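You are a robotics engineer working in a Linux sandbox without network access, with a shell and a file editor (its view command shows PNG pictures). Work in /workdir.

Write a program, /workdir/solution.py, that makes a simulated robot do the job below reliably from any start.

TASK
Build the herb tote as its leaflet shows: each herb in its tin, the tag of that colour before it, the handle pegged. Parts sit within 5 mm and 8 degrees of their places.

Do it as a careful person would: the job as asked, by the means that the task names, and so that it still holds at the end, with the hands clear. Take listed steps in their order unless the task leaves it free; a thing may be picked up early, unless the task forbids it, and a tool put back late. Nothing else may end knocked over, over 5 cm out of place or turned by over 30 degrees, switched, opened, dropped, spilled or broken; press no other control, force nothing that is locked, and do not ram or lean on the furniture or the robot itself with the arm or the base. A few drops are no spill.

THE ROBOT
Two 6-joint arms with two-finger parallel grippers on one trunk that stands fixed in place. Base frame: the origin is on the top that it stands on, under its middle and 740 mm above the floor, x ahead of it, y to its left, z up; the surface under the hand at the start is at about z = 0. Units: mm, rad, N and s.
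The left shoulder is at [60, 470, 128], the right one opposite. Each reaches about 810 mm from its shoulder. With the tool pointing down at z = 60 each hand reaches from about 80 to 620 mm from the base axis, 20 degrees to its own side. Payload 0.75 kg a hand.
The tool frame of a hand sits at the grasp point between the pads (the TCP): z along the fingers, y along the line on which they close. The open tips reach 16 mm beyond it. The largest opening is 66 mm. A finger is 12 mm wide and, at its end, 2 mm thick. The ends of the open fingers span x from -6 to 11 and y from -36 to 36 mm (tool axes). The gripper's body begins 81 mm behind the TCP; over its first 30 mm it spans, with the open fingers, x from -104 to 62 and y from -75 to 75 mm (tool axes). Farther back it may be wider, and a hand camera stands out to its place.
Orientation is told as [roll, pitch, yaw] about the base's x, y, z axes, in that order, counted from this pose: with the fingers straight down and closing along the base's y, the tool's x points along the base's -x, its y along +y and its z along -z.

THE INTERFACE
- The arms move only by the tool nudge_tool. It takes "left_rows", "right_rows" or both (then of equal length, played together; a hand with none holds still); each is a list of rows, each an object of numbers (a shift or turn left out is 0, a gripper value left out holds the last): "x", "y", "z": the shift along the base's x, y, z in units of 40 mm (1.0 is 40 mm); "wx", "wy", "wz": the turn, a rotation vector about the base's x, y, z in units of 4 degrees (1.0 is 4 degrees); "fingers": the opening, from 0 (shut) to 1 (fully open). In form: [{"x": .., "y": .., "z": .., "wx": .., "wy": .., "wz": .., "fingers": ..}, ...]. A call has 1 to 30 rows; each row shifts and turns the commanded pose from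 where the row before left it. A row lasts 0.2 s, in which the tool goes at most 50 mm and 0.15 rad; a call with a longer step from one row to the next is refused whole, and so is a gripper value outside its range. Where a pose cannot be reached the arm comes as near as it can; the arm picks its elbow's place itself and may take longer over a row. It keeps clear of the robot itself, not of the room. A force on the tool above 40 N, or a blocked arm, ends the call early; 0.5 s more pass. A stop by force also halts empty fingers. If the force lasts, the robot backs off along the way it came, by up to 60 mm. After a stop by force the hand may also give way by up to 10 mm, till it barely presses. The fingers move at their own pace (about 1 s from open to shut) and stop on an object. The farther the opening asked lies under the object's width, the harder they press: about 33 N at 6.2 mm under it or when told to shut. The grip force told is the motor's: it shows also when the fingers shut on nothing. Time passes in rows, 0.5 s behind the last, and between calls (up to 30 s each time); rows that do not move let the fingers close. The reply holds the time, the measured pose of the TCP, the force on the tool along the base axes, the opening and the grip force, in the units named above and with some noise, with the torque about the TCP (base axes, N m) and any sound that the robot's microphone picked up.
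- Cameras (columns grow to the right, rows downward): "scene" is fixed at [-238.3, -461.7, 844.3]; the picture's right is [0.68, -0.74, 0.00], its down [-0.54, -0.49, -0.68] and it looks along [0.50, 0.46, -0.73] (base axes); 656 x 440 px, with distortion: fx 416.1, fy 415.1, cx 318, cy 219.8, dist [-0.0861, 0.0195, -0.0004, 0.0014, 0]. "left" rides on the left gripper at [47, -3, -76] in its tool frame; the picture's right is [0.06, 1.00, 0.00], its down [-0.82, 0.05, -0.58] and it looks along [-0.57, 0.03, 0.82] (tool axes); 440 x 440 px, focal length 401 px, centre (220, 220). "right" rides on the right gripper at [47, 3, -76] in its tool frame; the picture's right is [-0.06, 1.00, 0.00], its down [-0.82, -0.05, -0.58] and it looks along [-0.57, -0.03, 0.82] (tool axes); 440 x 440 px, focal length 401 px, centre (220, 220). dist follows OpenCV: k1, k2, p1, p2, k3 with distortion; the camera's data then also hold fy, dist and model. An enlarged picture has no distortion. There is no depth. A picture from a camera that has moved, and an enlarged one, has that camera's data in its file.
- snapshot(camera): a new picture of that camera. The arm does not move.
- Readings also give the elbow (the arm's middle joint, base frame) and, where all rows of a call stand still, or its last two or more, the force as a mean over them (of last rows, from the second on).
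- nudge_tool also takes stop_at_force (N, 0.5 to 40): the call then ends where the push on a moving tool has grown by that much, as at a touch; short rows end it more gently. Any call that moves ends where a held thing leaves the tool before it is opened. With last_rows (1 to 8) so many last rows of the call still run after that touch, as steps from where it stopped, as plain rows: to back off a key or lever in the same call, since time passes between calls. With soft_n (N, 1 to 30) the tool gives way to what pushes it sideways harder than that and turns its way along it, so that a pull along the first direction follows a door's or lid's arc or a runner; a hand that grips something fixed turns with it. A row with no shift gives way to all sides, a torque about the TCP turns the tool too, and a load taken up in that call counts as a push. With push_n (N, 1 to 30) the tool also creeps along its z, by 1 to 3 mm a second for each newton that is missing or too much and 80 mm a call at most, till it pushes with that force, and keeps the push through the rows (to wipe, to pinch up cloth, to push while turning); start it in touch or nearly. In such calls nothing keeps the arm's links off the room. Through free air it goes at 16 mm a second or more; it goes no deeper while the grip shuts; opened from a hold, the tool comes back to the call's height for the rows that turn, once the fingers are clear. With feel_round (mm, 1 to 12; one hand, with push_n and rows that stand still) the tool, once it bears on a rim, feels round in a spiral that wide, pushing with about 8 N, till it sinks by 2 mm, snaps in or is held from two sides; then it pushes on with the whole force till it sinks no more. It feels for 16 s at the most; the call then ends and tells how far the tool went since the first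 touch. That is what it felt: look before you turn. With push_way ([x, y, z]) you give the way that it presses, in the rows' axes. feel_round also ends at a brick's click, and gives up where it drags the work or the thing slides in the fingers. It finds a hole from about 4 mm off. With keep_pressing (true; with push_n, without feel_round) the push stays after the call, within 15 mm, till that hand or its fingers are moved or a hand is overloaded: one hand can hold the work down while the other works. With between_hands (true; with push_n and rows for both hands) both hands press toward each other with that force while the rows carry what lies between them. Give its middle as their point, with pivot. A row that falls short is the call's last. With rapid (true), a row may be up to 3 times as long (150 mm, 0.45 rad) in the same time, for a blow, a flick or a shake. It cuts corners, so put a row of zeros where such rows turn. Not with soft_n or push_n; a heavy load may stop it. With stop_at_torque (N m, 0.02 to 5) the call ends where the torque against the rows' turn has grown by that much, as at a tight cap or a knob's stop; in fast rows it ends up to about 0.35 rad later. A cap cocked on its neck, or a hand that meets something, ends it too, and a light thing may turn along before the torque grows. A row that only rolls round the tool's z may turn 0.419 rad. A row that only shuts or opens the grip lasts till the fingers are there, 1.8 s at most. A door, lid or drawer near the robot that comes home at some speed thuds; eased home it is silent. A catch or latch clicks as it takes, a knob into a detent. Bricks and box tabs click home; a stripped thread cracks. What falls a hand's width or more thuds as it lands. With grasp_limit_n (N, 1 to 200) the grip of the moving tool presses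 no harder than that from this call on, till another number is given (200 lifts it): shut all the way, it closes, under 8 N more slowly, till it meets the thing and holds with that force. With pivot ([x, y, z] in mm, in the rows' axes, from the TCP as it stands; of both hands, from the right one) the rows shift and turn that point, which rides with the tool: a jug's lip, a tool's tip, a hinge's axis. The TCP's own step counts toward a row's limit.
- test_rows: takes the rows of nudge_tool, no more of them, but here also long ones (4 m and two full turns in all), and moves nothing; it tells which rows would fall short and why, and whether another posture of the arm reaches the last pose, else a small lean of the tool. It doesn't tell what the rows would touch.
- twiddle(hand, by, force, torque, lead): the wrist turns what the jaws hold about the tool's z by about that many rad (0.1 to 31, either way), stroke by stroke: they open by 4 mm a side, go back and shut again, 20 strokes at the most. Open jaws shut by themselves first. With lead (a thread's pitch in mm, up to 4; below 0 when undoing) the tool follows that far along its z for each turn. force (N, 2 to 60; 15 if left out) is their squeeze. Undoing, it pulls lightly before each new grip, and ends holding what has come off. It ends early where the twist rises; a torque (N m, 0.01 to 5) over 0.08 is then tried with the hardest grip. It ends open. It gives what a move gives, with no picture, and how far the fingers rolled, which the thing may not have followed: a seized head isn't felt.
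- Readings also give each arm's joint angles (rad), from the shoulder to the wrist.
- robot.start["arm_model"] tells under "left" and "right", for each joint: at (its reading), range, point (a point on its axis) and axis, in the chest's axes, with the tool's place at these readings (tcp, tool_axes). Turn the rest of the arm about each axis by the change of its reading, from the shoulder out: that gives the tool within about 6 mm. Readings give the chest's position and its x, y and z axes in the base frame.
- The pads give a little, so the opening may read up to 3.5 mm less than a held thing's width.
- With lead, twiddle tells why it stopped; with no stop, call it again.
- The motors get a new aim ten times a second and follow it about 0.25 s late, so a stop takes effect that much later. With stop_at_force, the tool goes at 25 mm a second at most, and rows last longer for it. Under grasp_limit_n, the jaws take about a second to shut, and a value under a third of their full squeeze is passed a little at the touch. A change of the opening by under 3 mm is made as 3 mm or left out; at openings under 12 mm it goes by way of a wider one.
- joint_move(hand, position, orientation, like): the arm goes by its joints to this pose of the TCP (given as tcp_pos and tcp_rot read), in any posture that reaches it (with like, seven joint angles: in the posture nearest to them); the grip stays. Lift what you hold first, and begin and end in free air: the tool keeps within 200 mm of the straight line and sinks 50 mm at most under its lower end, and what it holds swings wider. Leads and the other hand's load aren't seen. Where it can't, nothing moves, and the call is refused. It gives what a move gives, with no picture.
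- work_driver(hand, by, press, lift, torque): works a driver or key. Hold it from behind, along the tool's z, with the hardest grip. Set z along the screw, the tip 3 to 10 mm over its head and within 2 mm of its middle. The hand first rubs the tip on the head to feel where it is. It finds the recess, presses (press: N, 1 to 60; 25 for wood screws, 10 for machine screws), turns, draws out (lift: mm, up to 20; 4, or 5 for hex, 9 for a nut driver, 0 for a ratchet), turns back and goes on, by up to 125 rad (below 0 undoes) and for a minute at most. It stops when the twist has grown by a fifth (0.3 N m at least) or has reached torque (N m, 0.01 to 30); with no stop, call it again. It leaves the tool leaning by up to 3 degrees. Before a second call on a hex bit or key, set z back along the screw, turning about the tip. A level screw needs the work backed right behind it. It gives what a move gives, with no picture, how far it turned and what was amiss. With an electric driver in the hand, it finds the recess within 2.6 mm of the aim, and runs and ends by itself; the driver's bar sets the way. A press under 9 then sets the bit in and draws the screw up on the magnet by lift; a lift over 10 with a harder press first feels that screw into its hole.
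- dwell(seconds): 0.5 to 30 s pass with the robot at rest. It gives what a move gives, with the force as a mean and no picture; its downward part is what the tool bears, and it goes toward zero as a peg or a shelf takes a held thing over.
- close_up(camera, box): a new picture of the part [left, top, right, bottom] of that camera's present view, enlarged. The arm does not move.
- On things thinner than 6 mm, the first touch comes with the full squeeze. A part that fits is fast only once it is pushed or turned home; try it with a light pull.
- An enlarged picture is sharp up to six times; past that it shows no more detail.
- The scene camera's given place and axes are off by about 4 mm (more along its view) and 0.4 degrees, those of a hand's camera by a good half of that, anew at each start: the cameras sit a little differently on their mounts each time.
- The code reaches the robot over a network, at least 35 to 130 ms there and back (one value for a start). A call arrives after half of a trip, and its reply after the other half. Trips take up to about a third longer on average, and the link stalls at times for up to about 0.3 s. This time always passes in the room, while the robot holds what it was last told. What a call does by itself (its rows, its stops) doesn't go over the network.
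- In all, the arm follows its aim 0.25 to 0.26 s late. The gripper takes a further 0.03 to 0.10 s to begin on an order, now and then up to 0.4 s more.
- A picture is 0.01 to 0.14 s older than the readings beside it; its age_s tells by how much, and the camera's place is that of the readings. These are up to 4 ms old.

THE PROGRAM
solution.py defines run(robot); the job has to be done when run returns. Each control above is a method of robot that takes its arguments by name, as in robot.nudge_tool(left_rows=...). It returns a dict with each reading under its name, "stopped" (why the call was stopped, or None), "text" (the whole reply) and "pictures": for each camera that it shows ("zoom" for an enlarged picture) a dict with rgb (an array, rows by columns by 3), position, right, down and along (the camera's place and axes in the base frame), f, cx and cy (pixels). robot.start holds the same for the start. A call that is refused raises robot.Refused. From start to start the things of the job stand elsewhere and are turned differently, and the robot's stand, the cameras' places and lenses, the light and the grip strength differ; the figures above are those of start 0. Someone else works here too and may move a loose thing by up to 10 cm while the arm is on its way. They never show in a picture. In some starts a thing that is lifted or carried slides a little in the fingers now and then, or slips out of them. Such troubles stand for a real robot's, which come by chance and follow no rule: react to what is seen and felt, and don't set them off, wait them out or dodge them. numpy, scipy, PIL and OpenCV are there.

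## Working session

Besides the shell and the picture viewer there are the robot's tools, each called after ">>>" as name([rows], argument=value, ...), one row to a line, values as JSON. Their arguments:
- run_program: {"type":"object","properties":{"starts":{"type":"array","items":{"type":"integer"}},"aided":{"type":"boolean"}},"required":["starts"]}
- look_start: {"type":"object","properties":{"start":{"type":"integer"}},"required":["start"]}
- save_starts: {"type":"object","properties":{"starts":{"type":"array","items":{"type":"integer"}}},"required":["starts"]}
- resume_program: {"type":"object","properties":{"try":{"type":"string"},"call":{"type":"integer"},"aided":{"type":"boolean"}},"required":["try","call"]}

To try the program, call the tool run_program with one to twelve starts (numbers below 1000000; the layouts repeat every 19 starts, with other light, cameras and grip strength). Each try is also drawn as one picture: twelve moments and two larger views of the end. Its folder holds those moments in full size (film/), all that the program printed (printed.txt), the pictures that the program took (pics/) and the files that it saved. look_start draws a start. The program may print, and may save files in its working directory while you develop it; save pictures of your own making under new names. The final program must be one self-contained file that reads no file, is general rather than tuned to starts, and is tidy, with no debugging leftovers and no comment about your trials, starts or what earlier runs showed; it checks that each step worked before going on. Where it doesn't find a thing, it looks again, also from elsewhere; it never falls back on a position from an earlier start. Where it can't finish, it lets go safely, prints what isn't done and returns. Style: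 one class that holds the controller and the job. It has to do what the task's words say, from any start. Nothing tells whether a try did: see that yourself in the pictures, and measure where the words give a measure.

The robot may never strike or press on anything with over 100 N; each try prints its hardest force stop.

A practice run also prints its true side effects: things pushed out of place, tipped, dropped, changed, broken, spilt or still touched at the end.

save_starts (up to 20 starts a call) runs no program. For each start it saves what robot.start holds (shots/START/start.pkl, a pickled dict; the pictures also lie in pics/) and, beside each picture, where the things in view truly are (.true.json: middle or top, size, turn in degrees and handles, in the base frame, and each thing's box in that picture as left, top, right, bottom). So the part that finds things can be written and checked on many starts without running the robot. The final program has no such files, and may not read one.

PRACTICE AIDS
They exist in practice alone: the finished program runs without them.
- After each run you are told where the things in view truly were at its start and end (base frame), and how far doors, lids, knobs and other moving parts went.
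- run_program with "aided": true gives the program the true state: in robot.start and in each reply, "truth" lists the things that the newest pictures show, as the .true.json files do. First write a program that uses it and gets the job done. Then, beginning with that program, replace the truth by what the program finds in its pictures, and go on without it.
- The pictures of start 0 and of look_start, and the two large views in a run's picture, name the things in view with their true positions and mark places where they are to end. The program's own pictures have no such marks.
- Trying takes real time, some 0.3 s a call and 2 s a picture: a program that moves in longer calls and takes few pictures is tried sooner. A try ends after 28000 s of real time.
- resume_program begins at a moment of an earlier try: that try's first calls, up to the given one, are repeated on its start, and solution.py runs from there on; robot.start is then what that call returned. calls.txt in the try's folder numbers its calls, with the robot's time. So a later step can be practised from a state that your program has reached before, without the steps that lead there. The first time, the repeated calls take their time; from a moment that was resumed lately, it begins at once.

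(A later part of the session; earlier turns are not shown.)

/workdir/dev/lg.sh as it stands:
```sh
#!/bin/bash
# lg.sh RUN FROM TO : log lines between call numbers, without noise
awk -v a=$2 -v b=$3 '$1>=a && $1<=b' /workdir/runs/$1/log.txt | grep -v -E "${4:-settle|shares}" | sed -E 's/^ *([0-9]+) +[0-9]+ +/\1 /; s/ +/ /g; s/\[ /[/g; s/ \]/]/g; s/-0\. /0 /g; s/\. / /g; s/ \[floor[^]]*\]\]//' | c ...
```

View /workdir/view/a.png

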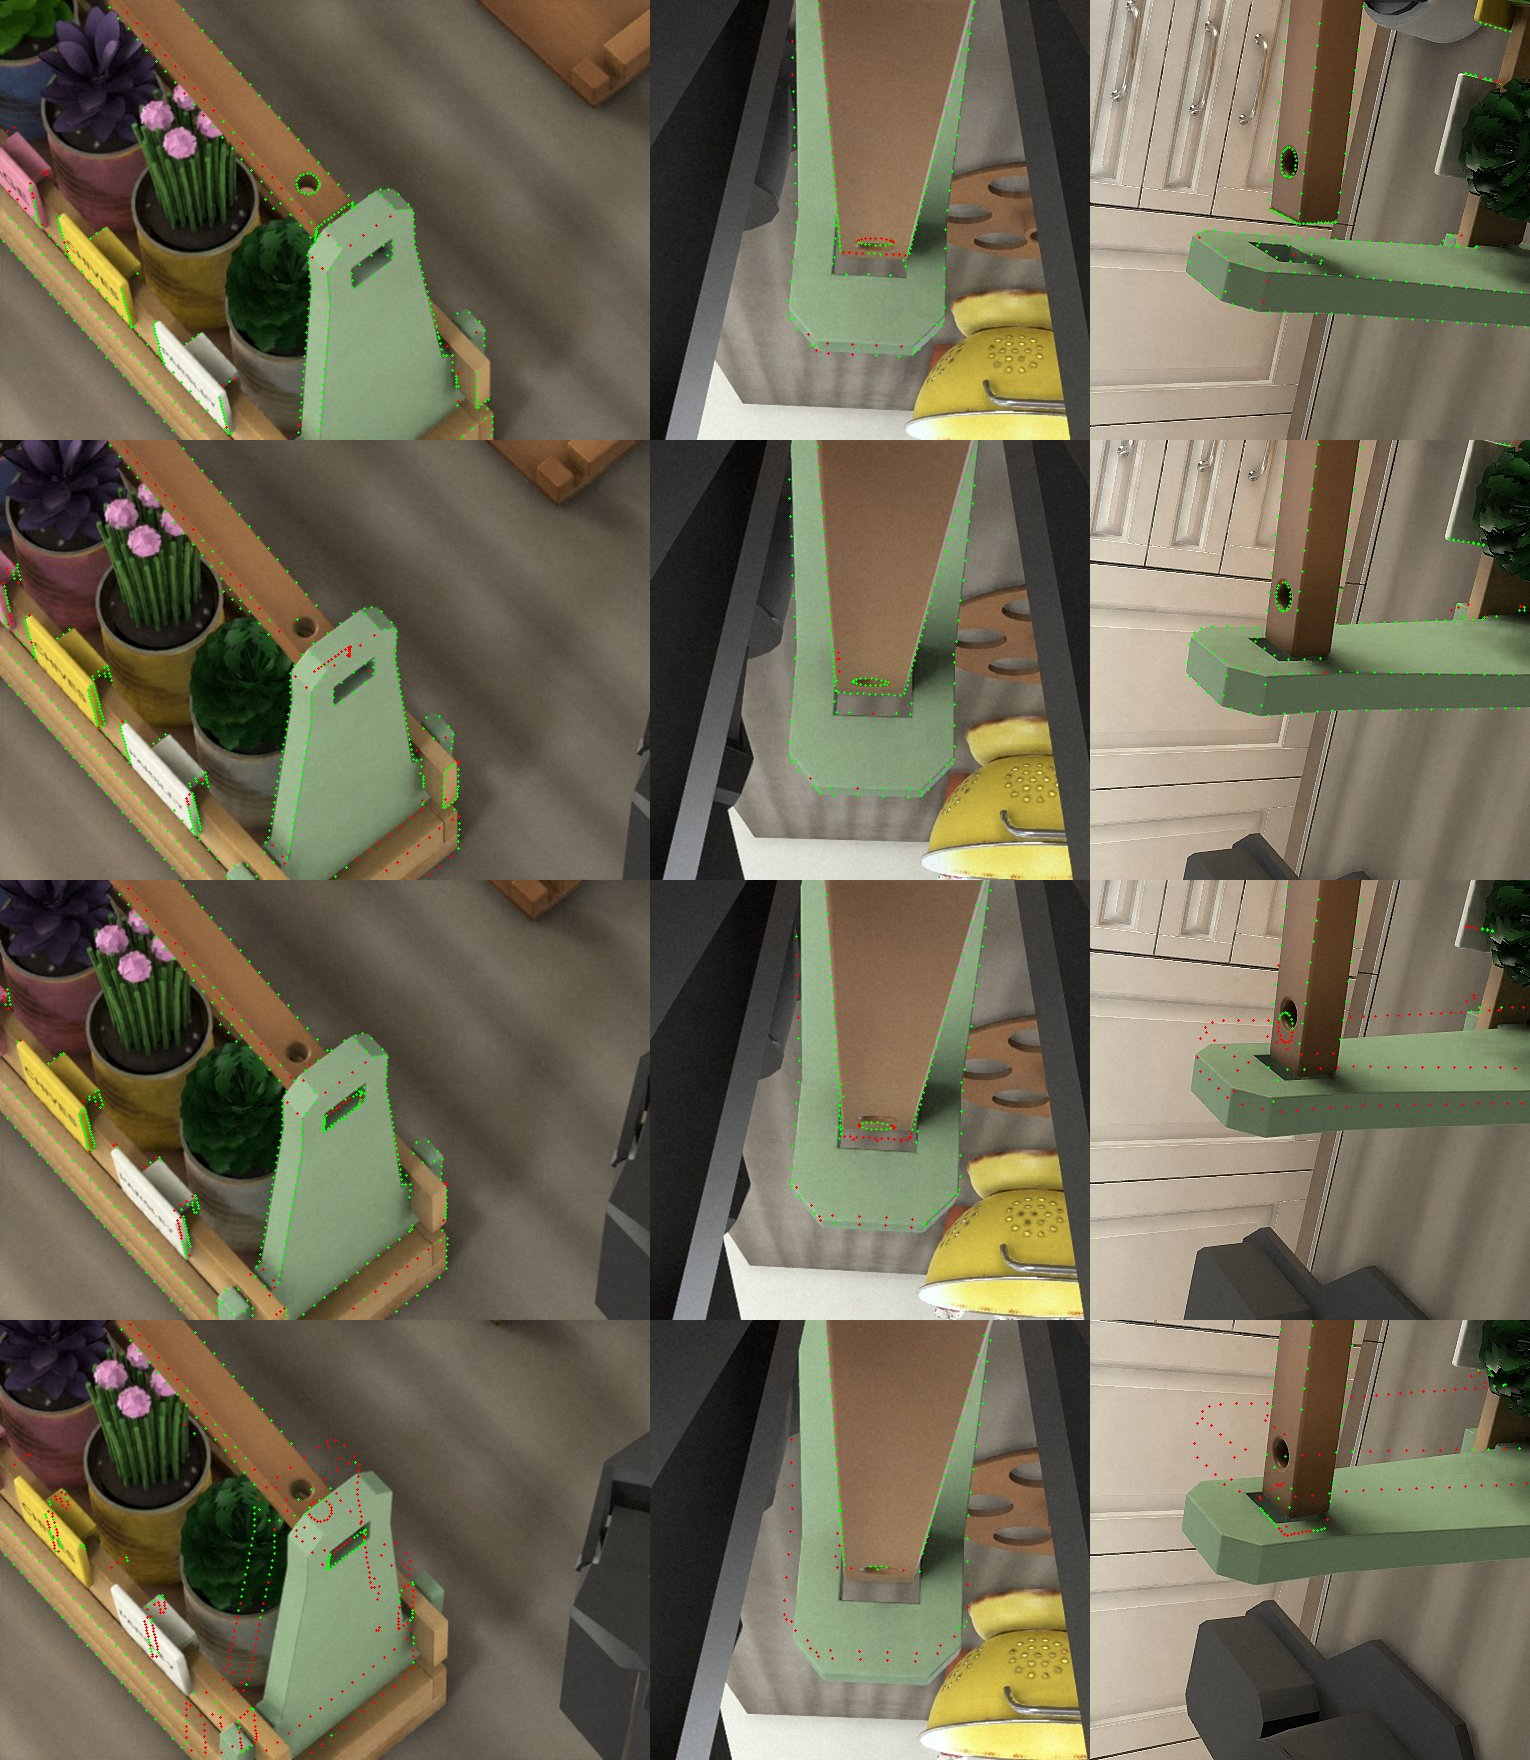

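```bash
cd /workdir; cat src/19_places.py; cat src/20_arm.py
```

```text
# -------------------------------------------------------------------- the leaflet

def stage(spots, mouths, end, hover, back=Z, start=np.eye(4), board=None):
    """A straight push, against the direction `back`, of a part whose spots have to fit into openings.

    Distances count from the pose `start`: the part waits at `hover`, meets an opening at each mouth and stops at `end`.
    An opening in an end board gives way, as that board can lean.
    """
    return Record(spots=np.array(spots, float), mouths=mouths, end=end, hover=hover, back=back, start=start, board=board)


def way_in(stages, cost=0.0):
    moves = [each.start @ pose(distance * each.back) for each in stages
             for distance in (each.hover, each.mouths[0], (each.mouths[0] + each.end) / 2, each.end)]
    return Record(stages=stages, moves=np.array([pose(35 * Z) @ moves[0]] + moves), cost=cost)


def lowering(spots, mouths, drops):
    """The ways of a part that goes straight down and may be let go at any of these heights."""
    return [way_in([stage(spots, mouths, drop, mouths[0] + HOVER)], 0.15 * (drop - drops[0])) for drop in drops]


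def threading(end):
    """The handle goes slanted over one board into the other's hole, is levelled, and is drawn back into the first."""
    hole = pose((end * SLOT_X, 0, 1.25))
    slanted = hole @ pose(rotation=about(Y, end * SLANT)) @ pose(-end * SLOT_X * X)
    return way_in([stage([end * 182 * X], (38.5,), -50, 50, -end * X, slanted, BOARDS[end > 0]),
                   stage([-end * 182 * X, end * 100 * X], (38.5,), 0, 50, end * X, pose(1.25 * Z), BOARDS[end < 0])])


def fitting(base, at, play, turns, ways, feature=(0, 0, 0)):
    """Where a part belongs: at a spot of its base, or midway between the same feature of two bases.

    It has so much play there, and looks the same after any of the turns.
    """
    return Record(base=base, at=np.array(at, float), play=play, turns=pose(rotation=turns), ways=ways,
                  feature=np.array(feature, float))


SLANT, STROKES = 0.125, (9, -9, 8, -7, 4, -2, 0)  # how the handle is tilted to thread it, and worked to centre it
PEG_HOLES = np.outer((-PEG_X, PEG_X), X)
ONE_WAY, TWO_WAYS, ANY_WAY = (about(Z, np.arange(count) * 2 * np.pi / count) for count in (1, 2, 24))
BOARDS, SLATS, PEGS = ((kind + " 1", kind + " 2") for kind in ("board", "slat", "peg"))
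TINS, TAGS = (tuple(colour + kind for colour in COLOURS) for kind in (" tin", " tag"))
STEPS = (("holder",), BOARDS, TINS, HERBS, SLATS, TAGS, ("handle", PEGS[0], "handle", PEGS[1]))
PLACES = {"holder": fitting(("floor",), DECK * Z, 1, TWO_WAYS, lowering(box((-120, 120), (-41, 41), (0,)), (22,), (0, 3)))}
for name, x in zip(BOARDS, (-SLOT_X, SLOT_X)):
    PLACES[name] = fitting(("floor",), (x, 0, DECK), 0.5, TWO_WAYS, lowering([-25 * Y, 25 * Y], (22,), (0,)))
for name, x in zip(TINS, TIN_X):
    PLACES[name] = fitting(("holder",), x * X, 1.5, ANY_WAY, lowering([0 * Z], (16,), (0, 6)))
for name, tin in zip(HERBS, TINS):
    PLACES[name] = fitting((tin,), 4 * Z, 1.5, ANY_WAY, lowering([0 * Z], (76,), (20, 26, 34, 44)))
for name, y in zip(SLATS, (SLAT_Y, -SLAT_Y)):
    PLACES[name] = fitting(BOARDS, -12 * Z, 0.5, TWO_WAYS,
                           lowering([(x, 0, 8) for x in (-SLOT_X, SLOT_X)], (32.5, 20.5), (0, 8, 14)), (0, y, NOTCH_Z))
for name, x in zip(TAGS, TIN_X):
    PLACES[name] = fitting(("slat 2",), (x, -5.25, 32.2), 1.2, ONE_WAY, lowering([(0, 5, -10)], (21, 13), (0, 5)))
PLACES["handle"] = fitting(BOARDS, -1.25 * Z, 0.8, np.vstack([TWO_WAYS, TWO_WAYS @ about(X, np.pi)]),
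                           [threading(-1), threading(1)], HOLE_Z * Z)
for name, x in zip(PEGS, (-PEG_X, PEG_X)):
    PLACES[name] = fitting(("handle",), (x, 0, -15), 0.6, ANY_WAY, lowering([0 * Z], (22,), (0, 5, 10, 14)))
SEARCH_ORDER = BOARDS + SLATS + ("holder", "handle", "stand", "rack", "rail") + TINS + HERBS + TAGS + PEGS
class ToteBuilder:
    """The controller and the job."""

    def __init__(self, robot):
        self.robot, self.mishaps = robot, (RuntimeError, ValueError, LookupError, robot.Refused)
        self.random = np.random.default_rng(0)
        self.offset = {hand: np.zeros(6) for hand in HANDS}
        self.shift = {hand: np.zeros(3) for hand in HANDS}
        self.shoulder = dict(SHOULDER)
        self.told, self.read, self.width, self.aim = {}, {}, {}, {}
        self.take_readings(robot.start)
        self.way = {hand: np.zeros(6) for hand in HANDS}
        for hand in HANDS:
            self.aim[hand] = self.read[hand] + self.lead(hand, self.read[hand], np.zeros(6))
        self.parts, self.held, self.fallen, self.troubles, self.room, self.built = {}, {}, {}, {}, [], []
        self.setbacks = {hand: [] for hand in HANDS}
        self.bold = False
        self.given_mount = {"scene": np.eye(4)}
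        for hand in HANDS:
            self.given_mount[hand] = inverse(self.tool(hand)) @ self.given_pose(robot.start["pictures"][hand])
        self.mount = dict(self.given_mount)
        self.lens = {camera: robot.start["pictures"][camera] for camera in self.mount}

    # ---------------------------------------------------------------- kinematics

    def links(self, hand, q):
        """The frames of turret, upper arm, forearm, wrist fork, wrist and tool."""
        shifts = (self.shoulder[hand], 0 * Z, UPPER_ARM, FOREARM * Z, 0 * Z, HAND_LENGTH * Z)
        frames = []
        for index, (shift, axis) in enumerate(zip(shifts, (Z, Y, Y, Z, Y, Z))):
            joint = pose(shift, about(axis, q[..., index]))
            frames.append(frames[-1] @ joint if frames else joint)
        return frames

    def tool(self, hand, q=None):
        return self.links(hand, self.joints(hand) if q is None else q)[-1]

    def motors(self, hand, told):
        return self.solve(hand, pose(self.shift[hand] + self.shoulder[hand] - SHOULDER[hand]) @ told)

    def joints(self, hand):
        return self.read[hand] + self.offset[hand]

    def solve(self, hand, tool):
        """The joint angles for tool poses; a pose beyond reach gives a stretched arm."""
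        wrist = tool[..., :3, 3] - HAND_LENGTH * tool[..., :3, 2] - self.shoulder[hand]
        upper, crook = np.linalg.norm(UPPER_ARM), np.arctan2(UPPER_ARM[0], UPPER_ARM[2])
        cosine = ((wrist ** 2).sum(-1) - upper ** 2 - FOREARM ** 2) / (2 * upper * FOREARM)
        bend = np.arccos(np.clip(cosine, -1, 1))
        turret = np.arctan2(wrist[..., 1], wrist[..., 0])
        lean = np.arctan2(np.hypot(wrist[..., 0], wrist[..., 1]), wrist[..., 2])
        lean = lean - np.arctan2(FOREARM * np.sin(bend), upper + FOREARM * np.cos(bend))
        rest = about(Y, -lean - bend) @ about(Z, -turret) @ tool[..., :3, :3]
        return np.stack([turret, lean - crook, bend + crook,
                         np.arctan2(rest[..., 1, 2], rest[..., 0, 2]),
                         np.arccos(np.clip(rest[..., 2, 2], -1, 1)),
                         np.arctan2(rest[..., 2, 1], -rest[..., 2, 0])], -1)

    def leeway(self, hand, q):
        """How far the joints are from their nearest limit, or the wrist from the turret's axis; negative beyond it."""
        read, lean = q - self.offset[hand], q[..., 1]
        outreach = UPPER_ARM[0] * np.cos(lean) + UPPER_ARM[2] * np.sin(lean) + FOREARM * np.sin(lean + q[..., 2])
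        return np.minimum(np.minimum(read - JOINT_LOW, JOINT_HIGH - read).min(-1), (outreach - 80) / 400)

    def jacobian(self, hand, q, point):
        frames = self.links(hand, q)
        axes = np.array([frame[:3, k] for frame, k in zip(frames, (2, 1, 1, 2, 1, 2))])
        origins = np.array([frame[:3, 3] for frame in frames])
        return np.hstack([np.cross(axes, point - origins), axes]).T

    def lead(self, hand, q, way):
        """By how much the aim has to lead the joints while they move that way."""
        frames = self.links(hand, q)
        elbow, wrist, tool = frames[2][..., :3, 3], frames[3][..., :3, 3], frames[5]
        masses = ((0.8, 0.3 * SHOULDER[hand] + 0.7 * elbow, 1), (0.32, 0.67 * elbow + 0.33 * wrist, 2),
                  (0.41, 0.2 * elbow + 0.8 * wrist, 3),
                  (0.9, wrist + 85 * tool[..., :3, 2] - 12 * tool[..., :3, 0], 5))
        load = np.zeros(q.shape)
        for joint, (frame, k) in enumerate(zip(frames, (2, 1, 1, 2, 1, 2))):
            moment = sum(mass * (at - frame[..., :3, 3]) for mass, at, last in masses if last >= joint)
            load[..., joint] = 9.81e-3 * (moment[..., 0] * frame[..., 1, k] - moment[..., 1] * frame[..., 0, k])
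        return SAG * load + way * (PLAY + PLAY_GAIN * np.abs(load))

    # ---------------------------------------------------------------- motion

    def call(self, name, **arguments):
        reply = getattr(self.robot, name)(**arguments)
        if "left_tcp_pos" in reply:
            self.take_readings(reply)
        return reply

    def take_readings(self, reply):
        for hand in HANDS:
            turn = Rotation.from_euler("xyz", reply[hand + "_tcp_rot"]).as_matrix() @ np.diag([-1, 1, -1])
            self.told[hand] = pose(reply[hand + "_tcp_pos"], turn)
            self.read[hand] = self.motors(hand, self.told[hand])
            self.width[hand] = reply[hand + "_gripper_width"]

    def send(self, hand, aims):
        """Plays a list of joint aims as rows. Tells whether all of them ran."""
        start = self.aim[hand]
        chain = [start]
        for aim in aims:
            step = step_between(*self.tool(hand, np.array([chain[-1], aim])))
            count = int(max(np.linalg.norm(step[:3]) / 46, np.linalg.norm(step[3:]) / 0.14)) + 1
            chain += list(np.linspace(chain[-1], aim, count + 1)[1:])
        tools = self.tool(hand, np.array(chain))
        steps = step_between(tools[:-1], tools[1:]) / np.repeat([40, np.radians(4)], 3)
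        rows = [dict(zip(("x", "y", "z", "wx", "wy", "wz"), step.tolist())) for step in steps]
        for first in range(0, len(rows), 30):
            reply = self.call("nudge_tool", **{hand + "_rows": rows[first:first + 30]})
            if reply["stopped"] or "reach" in reply["text"]:
                self.aim[hand] = self.read[hand].copy()
                return False
        self.aim[hand] = chain[-1]
        return True

    def follow(self, hand, path, pace=36.0, learn=0.6):
        """Moves along joint waypoints, at most `pace` mm a row, making up for sag and friction."""
        points = np.vstack([self.joints(hand), path])
        steps = np.diff(points, axis=0)
        lengths = np.abs(steps) @ SWING
        lengths = np.maximum(lengths, 260 * np.abs(steps).max(1)) / pace
        marks = np.r_[0, np.cumsum(lengths + 1e-9)]
        count = int(np.ceil(marks[-1] * 1.2))
        share = np.arange(1, count + 1) / count
        along = marks[-1] * (share - 0.06 * np.sin(2 * np.pi * share))
        wanted = np.stack([np.interp(along, marks, points[:, j]) for j in range(6)], 1) - self.offset[hand]
        leads = [self.lead(hand, wanted, way) for way in (-1, 1)]
        at, aim, way, driven, aims = self.read[hand], self.aim[hand], self.way[hand], np.zeros(6, bool), []
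        for q, down, up in zip(wanted, *leads):
            moving = np.abs(q - at) > 1.5e-4
            way, at = np.where(moving, np.sign(q - at), way), np.where(moving, q, at)
            aim, driven = np.where(moving, q + np.where(way > 0, up, down), aim), driven | moving
            aims.append(aim)
        if not self.send(hand, aims + aims[-1:]):
            for holder in list(self.held):
                self.check_hold(holder)
            return False
        self.way[hand] = way
        now = self.read[hand]
        self.aim[hand] = aim + learn * driven * (now + self.lead(hand, now, way) - aim)
        return True

    def settle(self, hand, goal, points, within=0.6, tries=6, loose=0 * Z):
        """Brings points of the tool to where they are at a goal pose, moving only joints worth their friction."""
        point, squash = apply(goal, points.mean(0)), np.eye(3) - 0.85 * np.outer(loose, loose)
        levers = np.vstack([squash @ np.c_[np.eye(3), -skew(arm)] for arm in apply(goal, points) - point])
        weight = np.linalg.cholesky(levers.T @ levers / len(points) + np.diag(np.repeat([0, 200], 3))).T
        for attempt in range(tries + 1):
            q = self.joints(hand)
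            error = weight @ step_between(self.tool(hand) @ pose(points.mean(0)), goal @ pose(points.mean(0)))
            if np.linalg.norm(error) < within or attempt == tries or (attempt > 1 and np.linalg.norm(error) > 5):
                break
            jacobian = weight @ self.jacobian(hand, q, point)
            reach = np.linalg.norm(jacobian, axis=0)
            best, change = error @ error, None
            for chosen in map(np.array, itertools.product((False, True), repeat=6)):
                used = jacobian * chosen
                step = np.linalg.solve(used.T @ used + np.eye(6), used.T @ error)
                doubt = chosen * reach * np.where(step * self.way[hand] > 0, 1.0e-3, 1.4e-3)
                cost = np.sum((used @ step - error) ** 2) + doubt @ doubt
                if cost < best - 1e-9:
                    best, change = cost, step
            if change is None or not self.follow(hand, [q + change]):
                break
        return np.linalg.norm(error)

    def line(self, hand, start, end, spacing=8.0):
        """Joint waypoints along the straight way between two tool poses."""
        step = step_between(start, end)
        count = int(max(np.linalg.norm(step[:3]), 150 * np.linalg.norm(step[3:])) / spacing) + 1
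        return self.solve(hand, moved(start, np.arange(1, count + 1)[:, None] / count * step))

    def glide(self, hand, goal, pace=14.0, learn=0.6):
        """Goes straight to a tool pose. The other hand makes way if it is empty."""
        path, other = self.line(hand, self.tool(hand), goal), gather(self.arm_solids(OTHER[hand]))
        if self.clearance(hand, path, other, hand_balls(self.width[hand], self.load(hand))).min() < 14:
            self.rest(OTHER[hand])
        return self.follow(hand, path, pace, learn)

    def set_fingers(self, hand, opening, squeeze=200):
        """Opens or shuts a hand; with that many newtons at most."""
        if abs(min(opening, FULL_OPENING) - self.width[hand]) > 2:
            rows = [{"fingers": float(min(opening / FULL_OPENING, 1))}, {}, {}]
            self.call("nudge_tool", **{hand + "_rows": rows}, grasp_limit_n=squeeze)

    def relax(self, hand):
        """Takes the strain out of the joints, so that the arm neither presses nor springs away."""
        self.send(hand, [self.read[hand] + self.lead(hand, self.read[hand], np.zeros(6))] * 2)
```

```bash
cd /workdir; for d in runs/028_* runs/025_* runs/023_*; do echo -n "$(basename $d): "; grep -E "thread (True|False)|TROUBLE handle|> put handle|> even_out" $d/log.txt | sed -E 's/.*< thread T.*/T/; s/.*< thread F.*/f/; s/.*TROUBLE.*/!/; s/.*put handle (.).*/(\1)/; s/.*even_out.*/E/' | paste -sd' '; done; python3 - <<'E'
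import cv2,numpy as np
ims=[cv2.imread(f'/workdir/runs/028_start32/dbg/{n}.jpg') for n in (161,162)]
out=[]
for im in ims:
    a=im[120:340,1170:1390]; b=im[160:380,760:980]; c=im[130:350,240:460]
    out.append(np.hstack([cv2.resize(x,None,fx=3,fy=3,interpolation=cv2.INTER_CUBIC) for x in (a,b,c)]))
cv2.imwrite('/workdir/view/a.png',np.vstack(out))
E
```

```text
028_start20: (l) T f T
028_start21: (l) T T
028_start24: (l) T T ! E
028_start26: (r) T T
028_start27: (l) T f T
028_start28: (l) f f f f f f ! (l) ! ! ! (l) !
028_start29: (l) T T
028_start31: (l) T T
028_start32: (l) ! (l) ! (r) ! (r) T f T
028_start33: (l) f T T
028_start34: (l) T T
028_start36: (r) T T ! E
025_start19: (l) T T
025_start20: 
025_start22: (r) T T
025_start23: 
025_start25: (l) T T
025_start26: (r) T f f T
025_start28: 
025_start30: 
025_start32: 
025_start34: (l) T T
025_start35: (l) T T
025_start37: (l) T T
023_start21: (l) T T ! E ! E !
023_start23: (l) T T
023_start25: (r) T T ! E ! E !
023_start26: (r) T T ! E
023_start27: (r) T T ! E
023_start29: (l) T T
023_start31: (r) T T
023_start32: (l) T T
023_start35: (l) T T
023_start36: (r) T T
```

View /workdir/view/a.png

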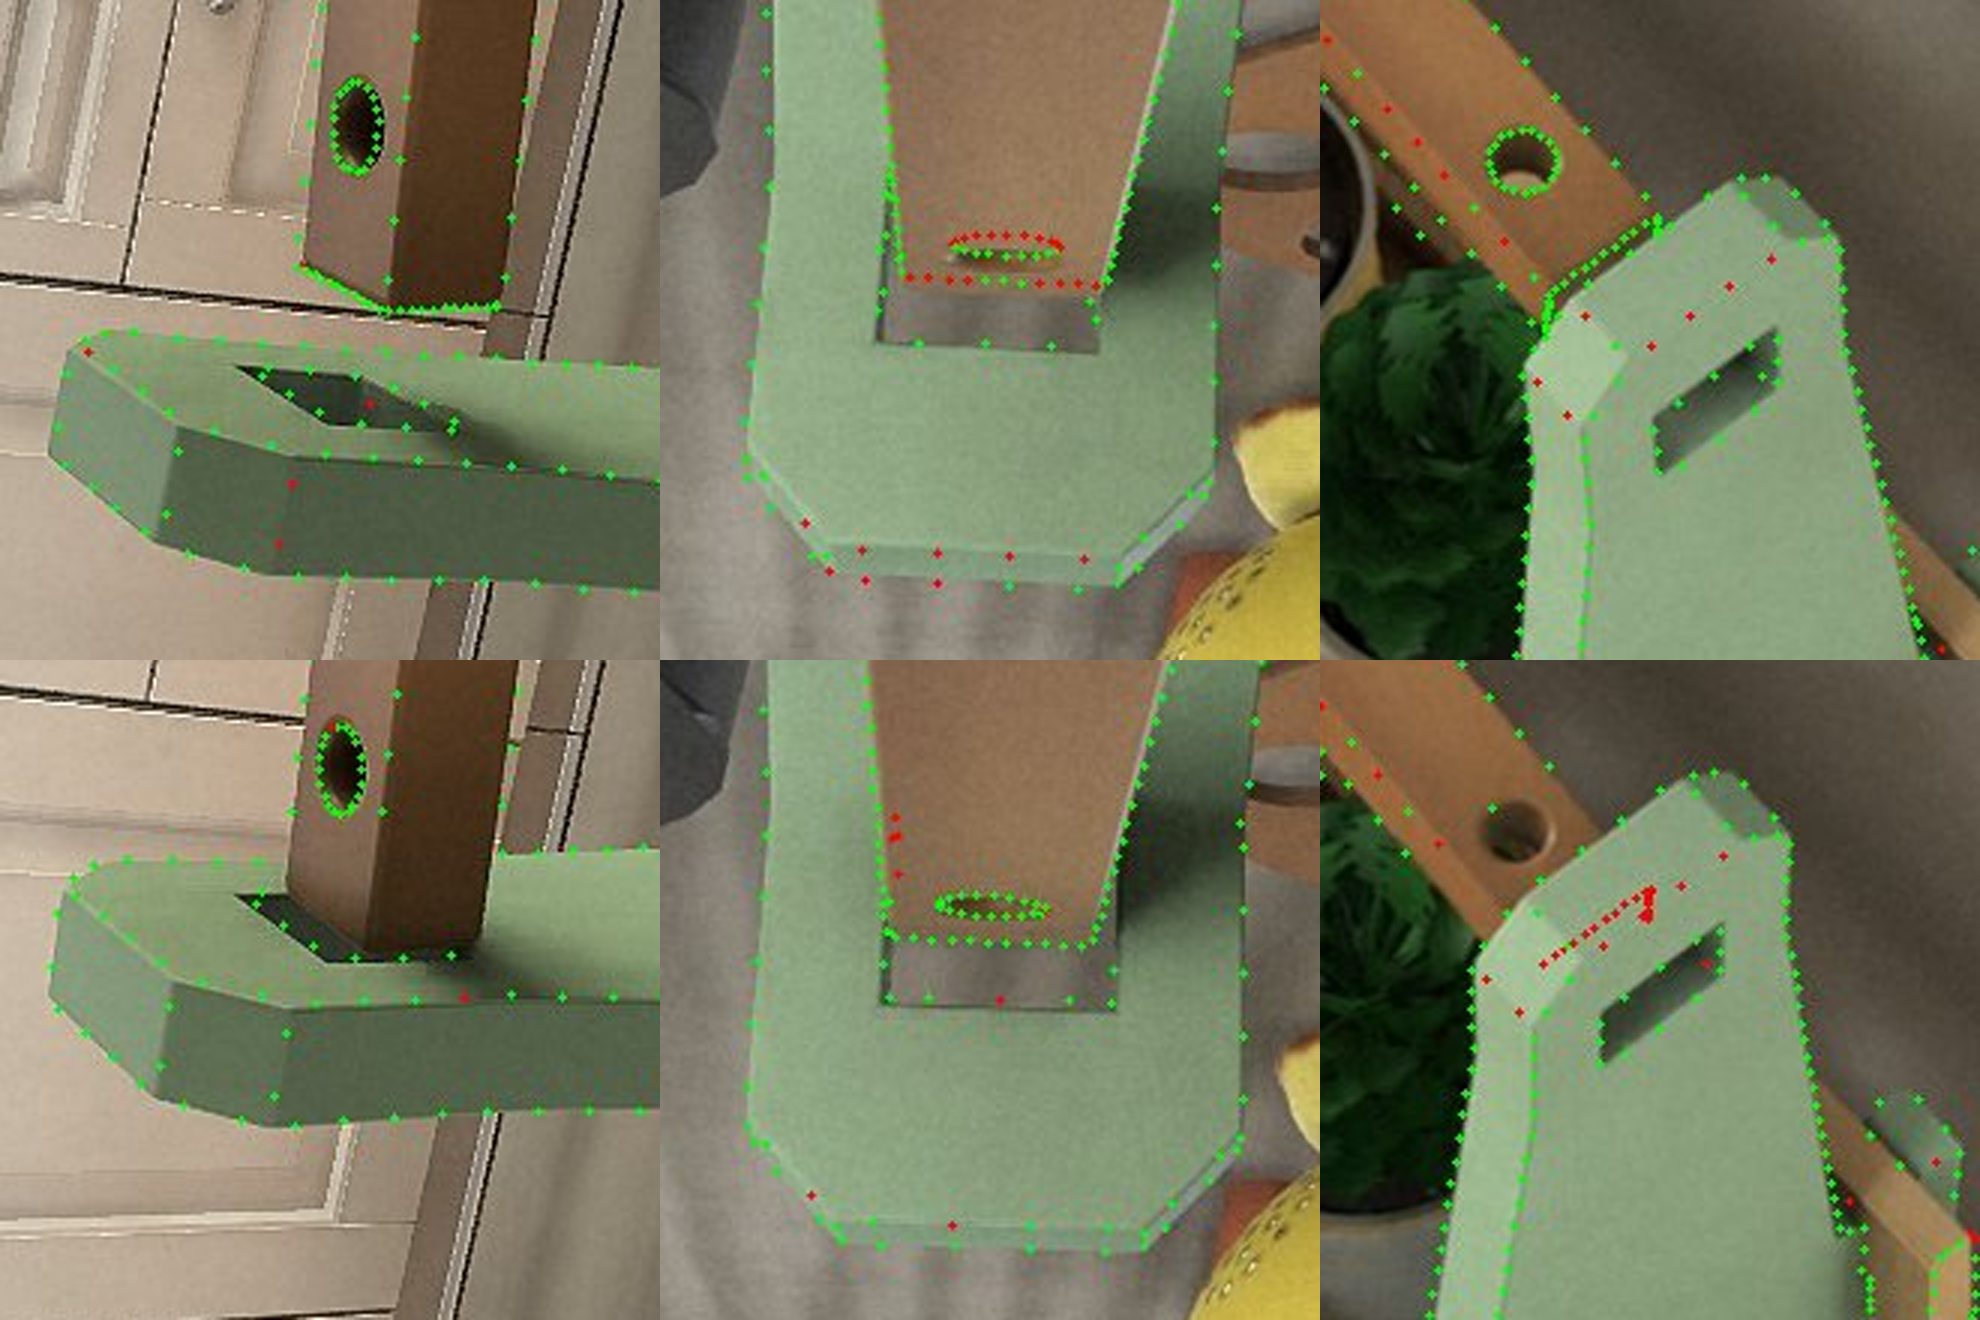

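```bash
cd /workdir; grep -n '!!' runs/028_*/log.txt | cut -c1-260 | head -20; echo; W=200 dev/lg.sh 028_start28 549 640 'settle|shares|peck' | head -50
```

```text
runs/028_start20/log.txt:698:1387  120   !! nudge_tool None left hand out of reach, approached as far as the arm can: row 18 (row 18: the arm would meet the robot's body; short by 5.0 mm and 0.035 rad)
runs/028_start21/log.txt:93: 322   72   !! nudge_tool stopped in row 14 (left hand): the force on the tool passed its limit at 40 N (the readings are from after the stop); the commanded pose is now the measured one stopped in row 14 (left hand): the force on t
runs/028_start24/log.txt:524:1000   98   !! nudge_tool None left hand out of reach, approached as far as the arm can: row 14 (row 14: the arm would meet the robot's body; short by 5.0 mm and 0.087 rad)
runs/028_start27/log.txt:550:1062  102   !! nudge_tool None left hand out of reach, approached as far as the arm can: row 12 (row 12: the arm would meet the robot's body; short by 1.0 mm and 0.087 rad)
runs/028_start31/log.txt:359: 715   72   !! nudge_tool stopped in row 7 (right hand): the held thing left the tool; the commanded pose is now the measured one stopped in row 7 (right hand): the held thing left the tool; the commanded pose is now the measured o
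runs/028_start32/log.txt:555:1088  100   !! nudge_tool None left hand out of reach, approached as far as the arm can: row 21 (row 21: the arm would meet the robot's body; short by 1.0 mm and 0.07 rad)

549 fit#57 slrll [white tin s0.72 n306 d[1 -0.4 0 0.1 0.1 -0.]] [holder s0.73 n248 d[0.2 0.1 -0.3 0 -0.1 0.3]]
549 misfit white tin = 0.72 0.00
549 < is_home True
549 CHECKPOINT white tin 549
549 > locate basil
560 fit#58 slrrr [basil s0.81 n170 d[0.2 0.3 0.3 -0.3 0.1 0.]]
560 misfit basil = 573.40 0.01
560 plan basil give 0 (7.9, ['right w44 k0.0 at[0 0 66.] z[0.1 -0.2 -1.]', 'left w43 k0 at[1 1 58.] z[0.3 0.4 0.9]'])
560 > pick basil right 
565 fit#59 r [basil s0.00 n0 d[0 0 0 0 0 0.]]
567 fit#60 r [basil s0.00 n0 d[0 0 0 0 0 0.]]
569 fit#61 r [basil s0.00 n0 d[0 0 0 0 0 0.]]
574 advance short 0.5 err [0.6 -0.1 0.4 -0.3 -0.1 -0.1] F [1.1 0.2 3.4] w 65.9
575 fingers right 0.0 -> 42.9 11.1
576 > hand_over basil left [404.2 -45.2 275.2]
585 fit#62 srll [basil s0.81 n120 d[0.3 0.9 -0.1 0.2 -0.1 -0.1]]
589 fit#63 l [basil s0.83 n52 d[-0.6 0.7 0 -1.1 -0.1 -0.5]]
591 fit#64 l [basil s0.86 n52 d[0 0.5 0 -0.1 0.1 -0.]]
593 fit#65 l [basil s0.88 n52 d[0.1 -0.2 -0.3 0.4 0 0.2]]
596 advance short -0.3 err [-0.2 -0.8 -0.9 0 -0.2 -0.2] F [-5 5.5 -0.6] w 65.9
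598 fingers left 0.0 -> 42.2 12.4
598 > let_go right
601 > put basil left
601 TROUBLE basil it sat badly in the fingers
601 plan basil give 0 (11.9, ['left w43 k0 at[1 2 58.] z[0.2 0.4 0.9]', 'right w44 k0 at[1 0 67.] z[0.8 -0.5 -0.3]'])
601 > hand_over basil right [342.3 96.1 375.7]
611 fit#66 slrr [basil s0.76 n164 d[0.2 -0.9 -0.5 -0.1 -1.3 -1.2]]
617 fit#67 r [basil s0.81 n10 d[-1.8 -0.5 0.8 0 -0.1 -0.]]
620 fit#68 r [basil s0.85 n11 d[-1.7 -0.5 0.7 0 -0.2 -0.2]]
622 fit#69 r [basil s0.89 n11 d[-1.8 -0.6 0.7 0 0.1 0.1]]
629 advance short -0.6 err [-0.6 0.1 0.9 0.1 0 0.1] F [-4.4 -5.5 -2.4] w 65.8
630 fingers right 0.0 -> 42.9 10.5
630 > let_go left
633 > put basil right
633 TROUBLE basil it sat badly in the fingers
633 plan basil give 0 (1.1, ['right w44 k0 at[2 2 66.] z[0.8 -0.5 -0.3]'])
633 > set_down basil 
```

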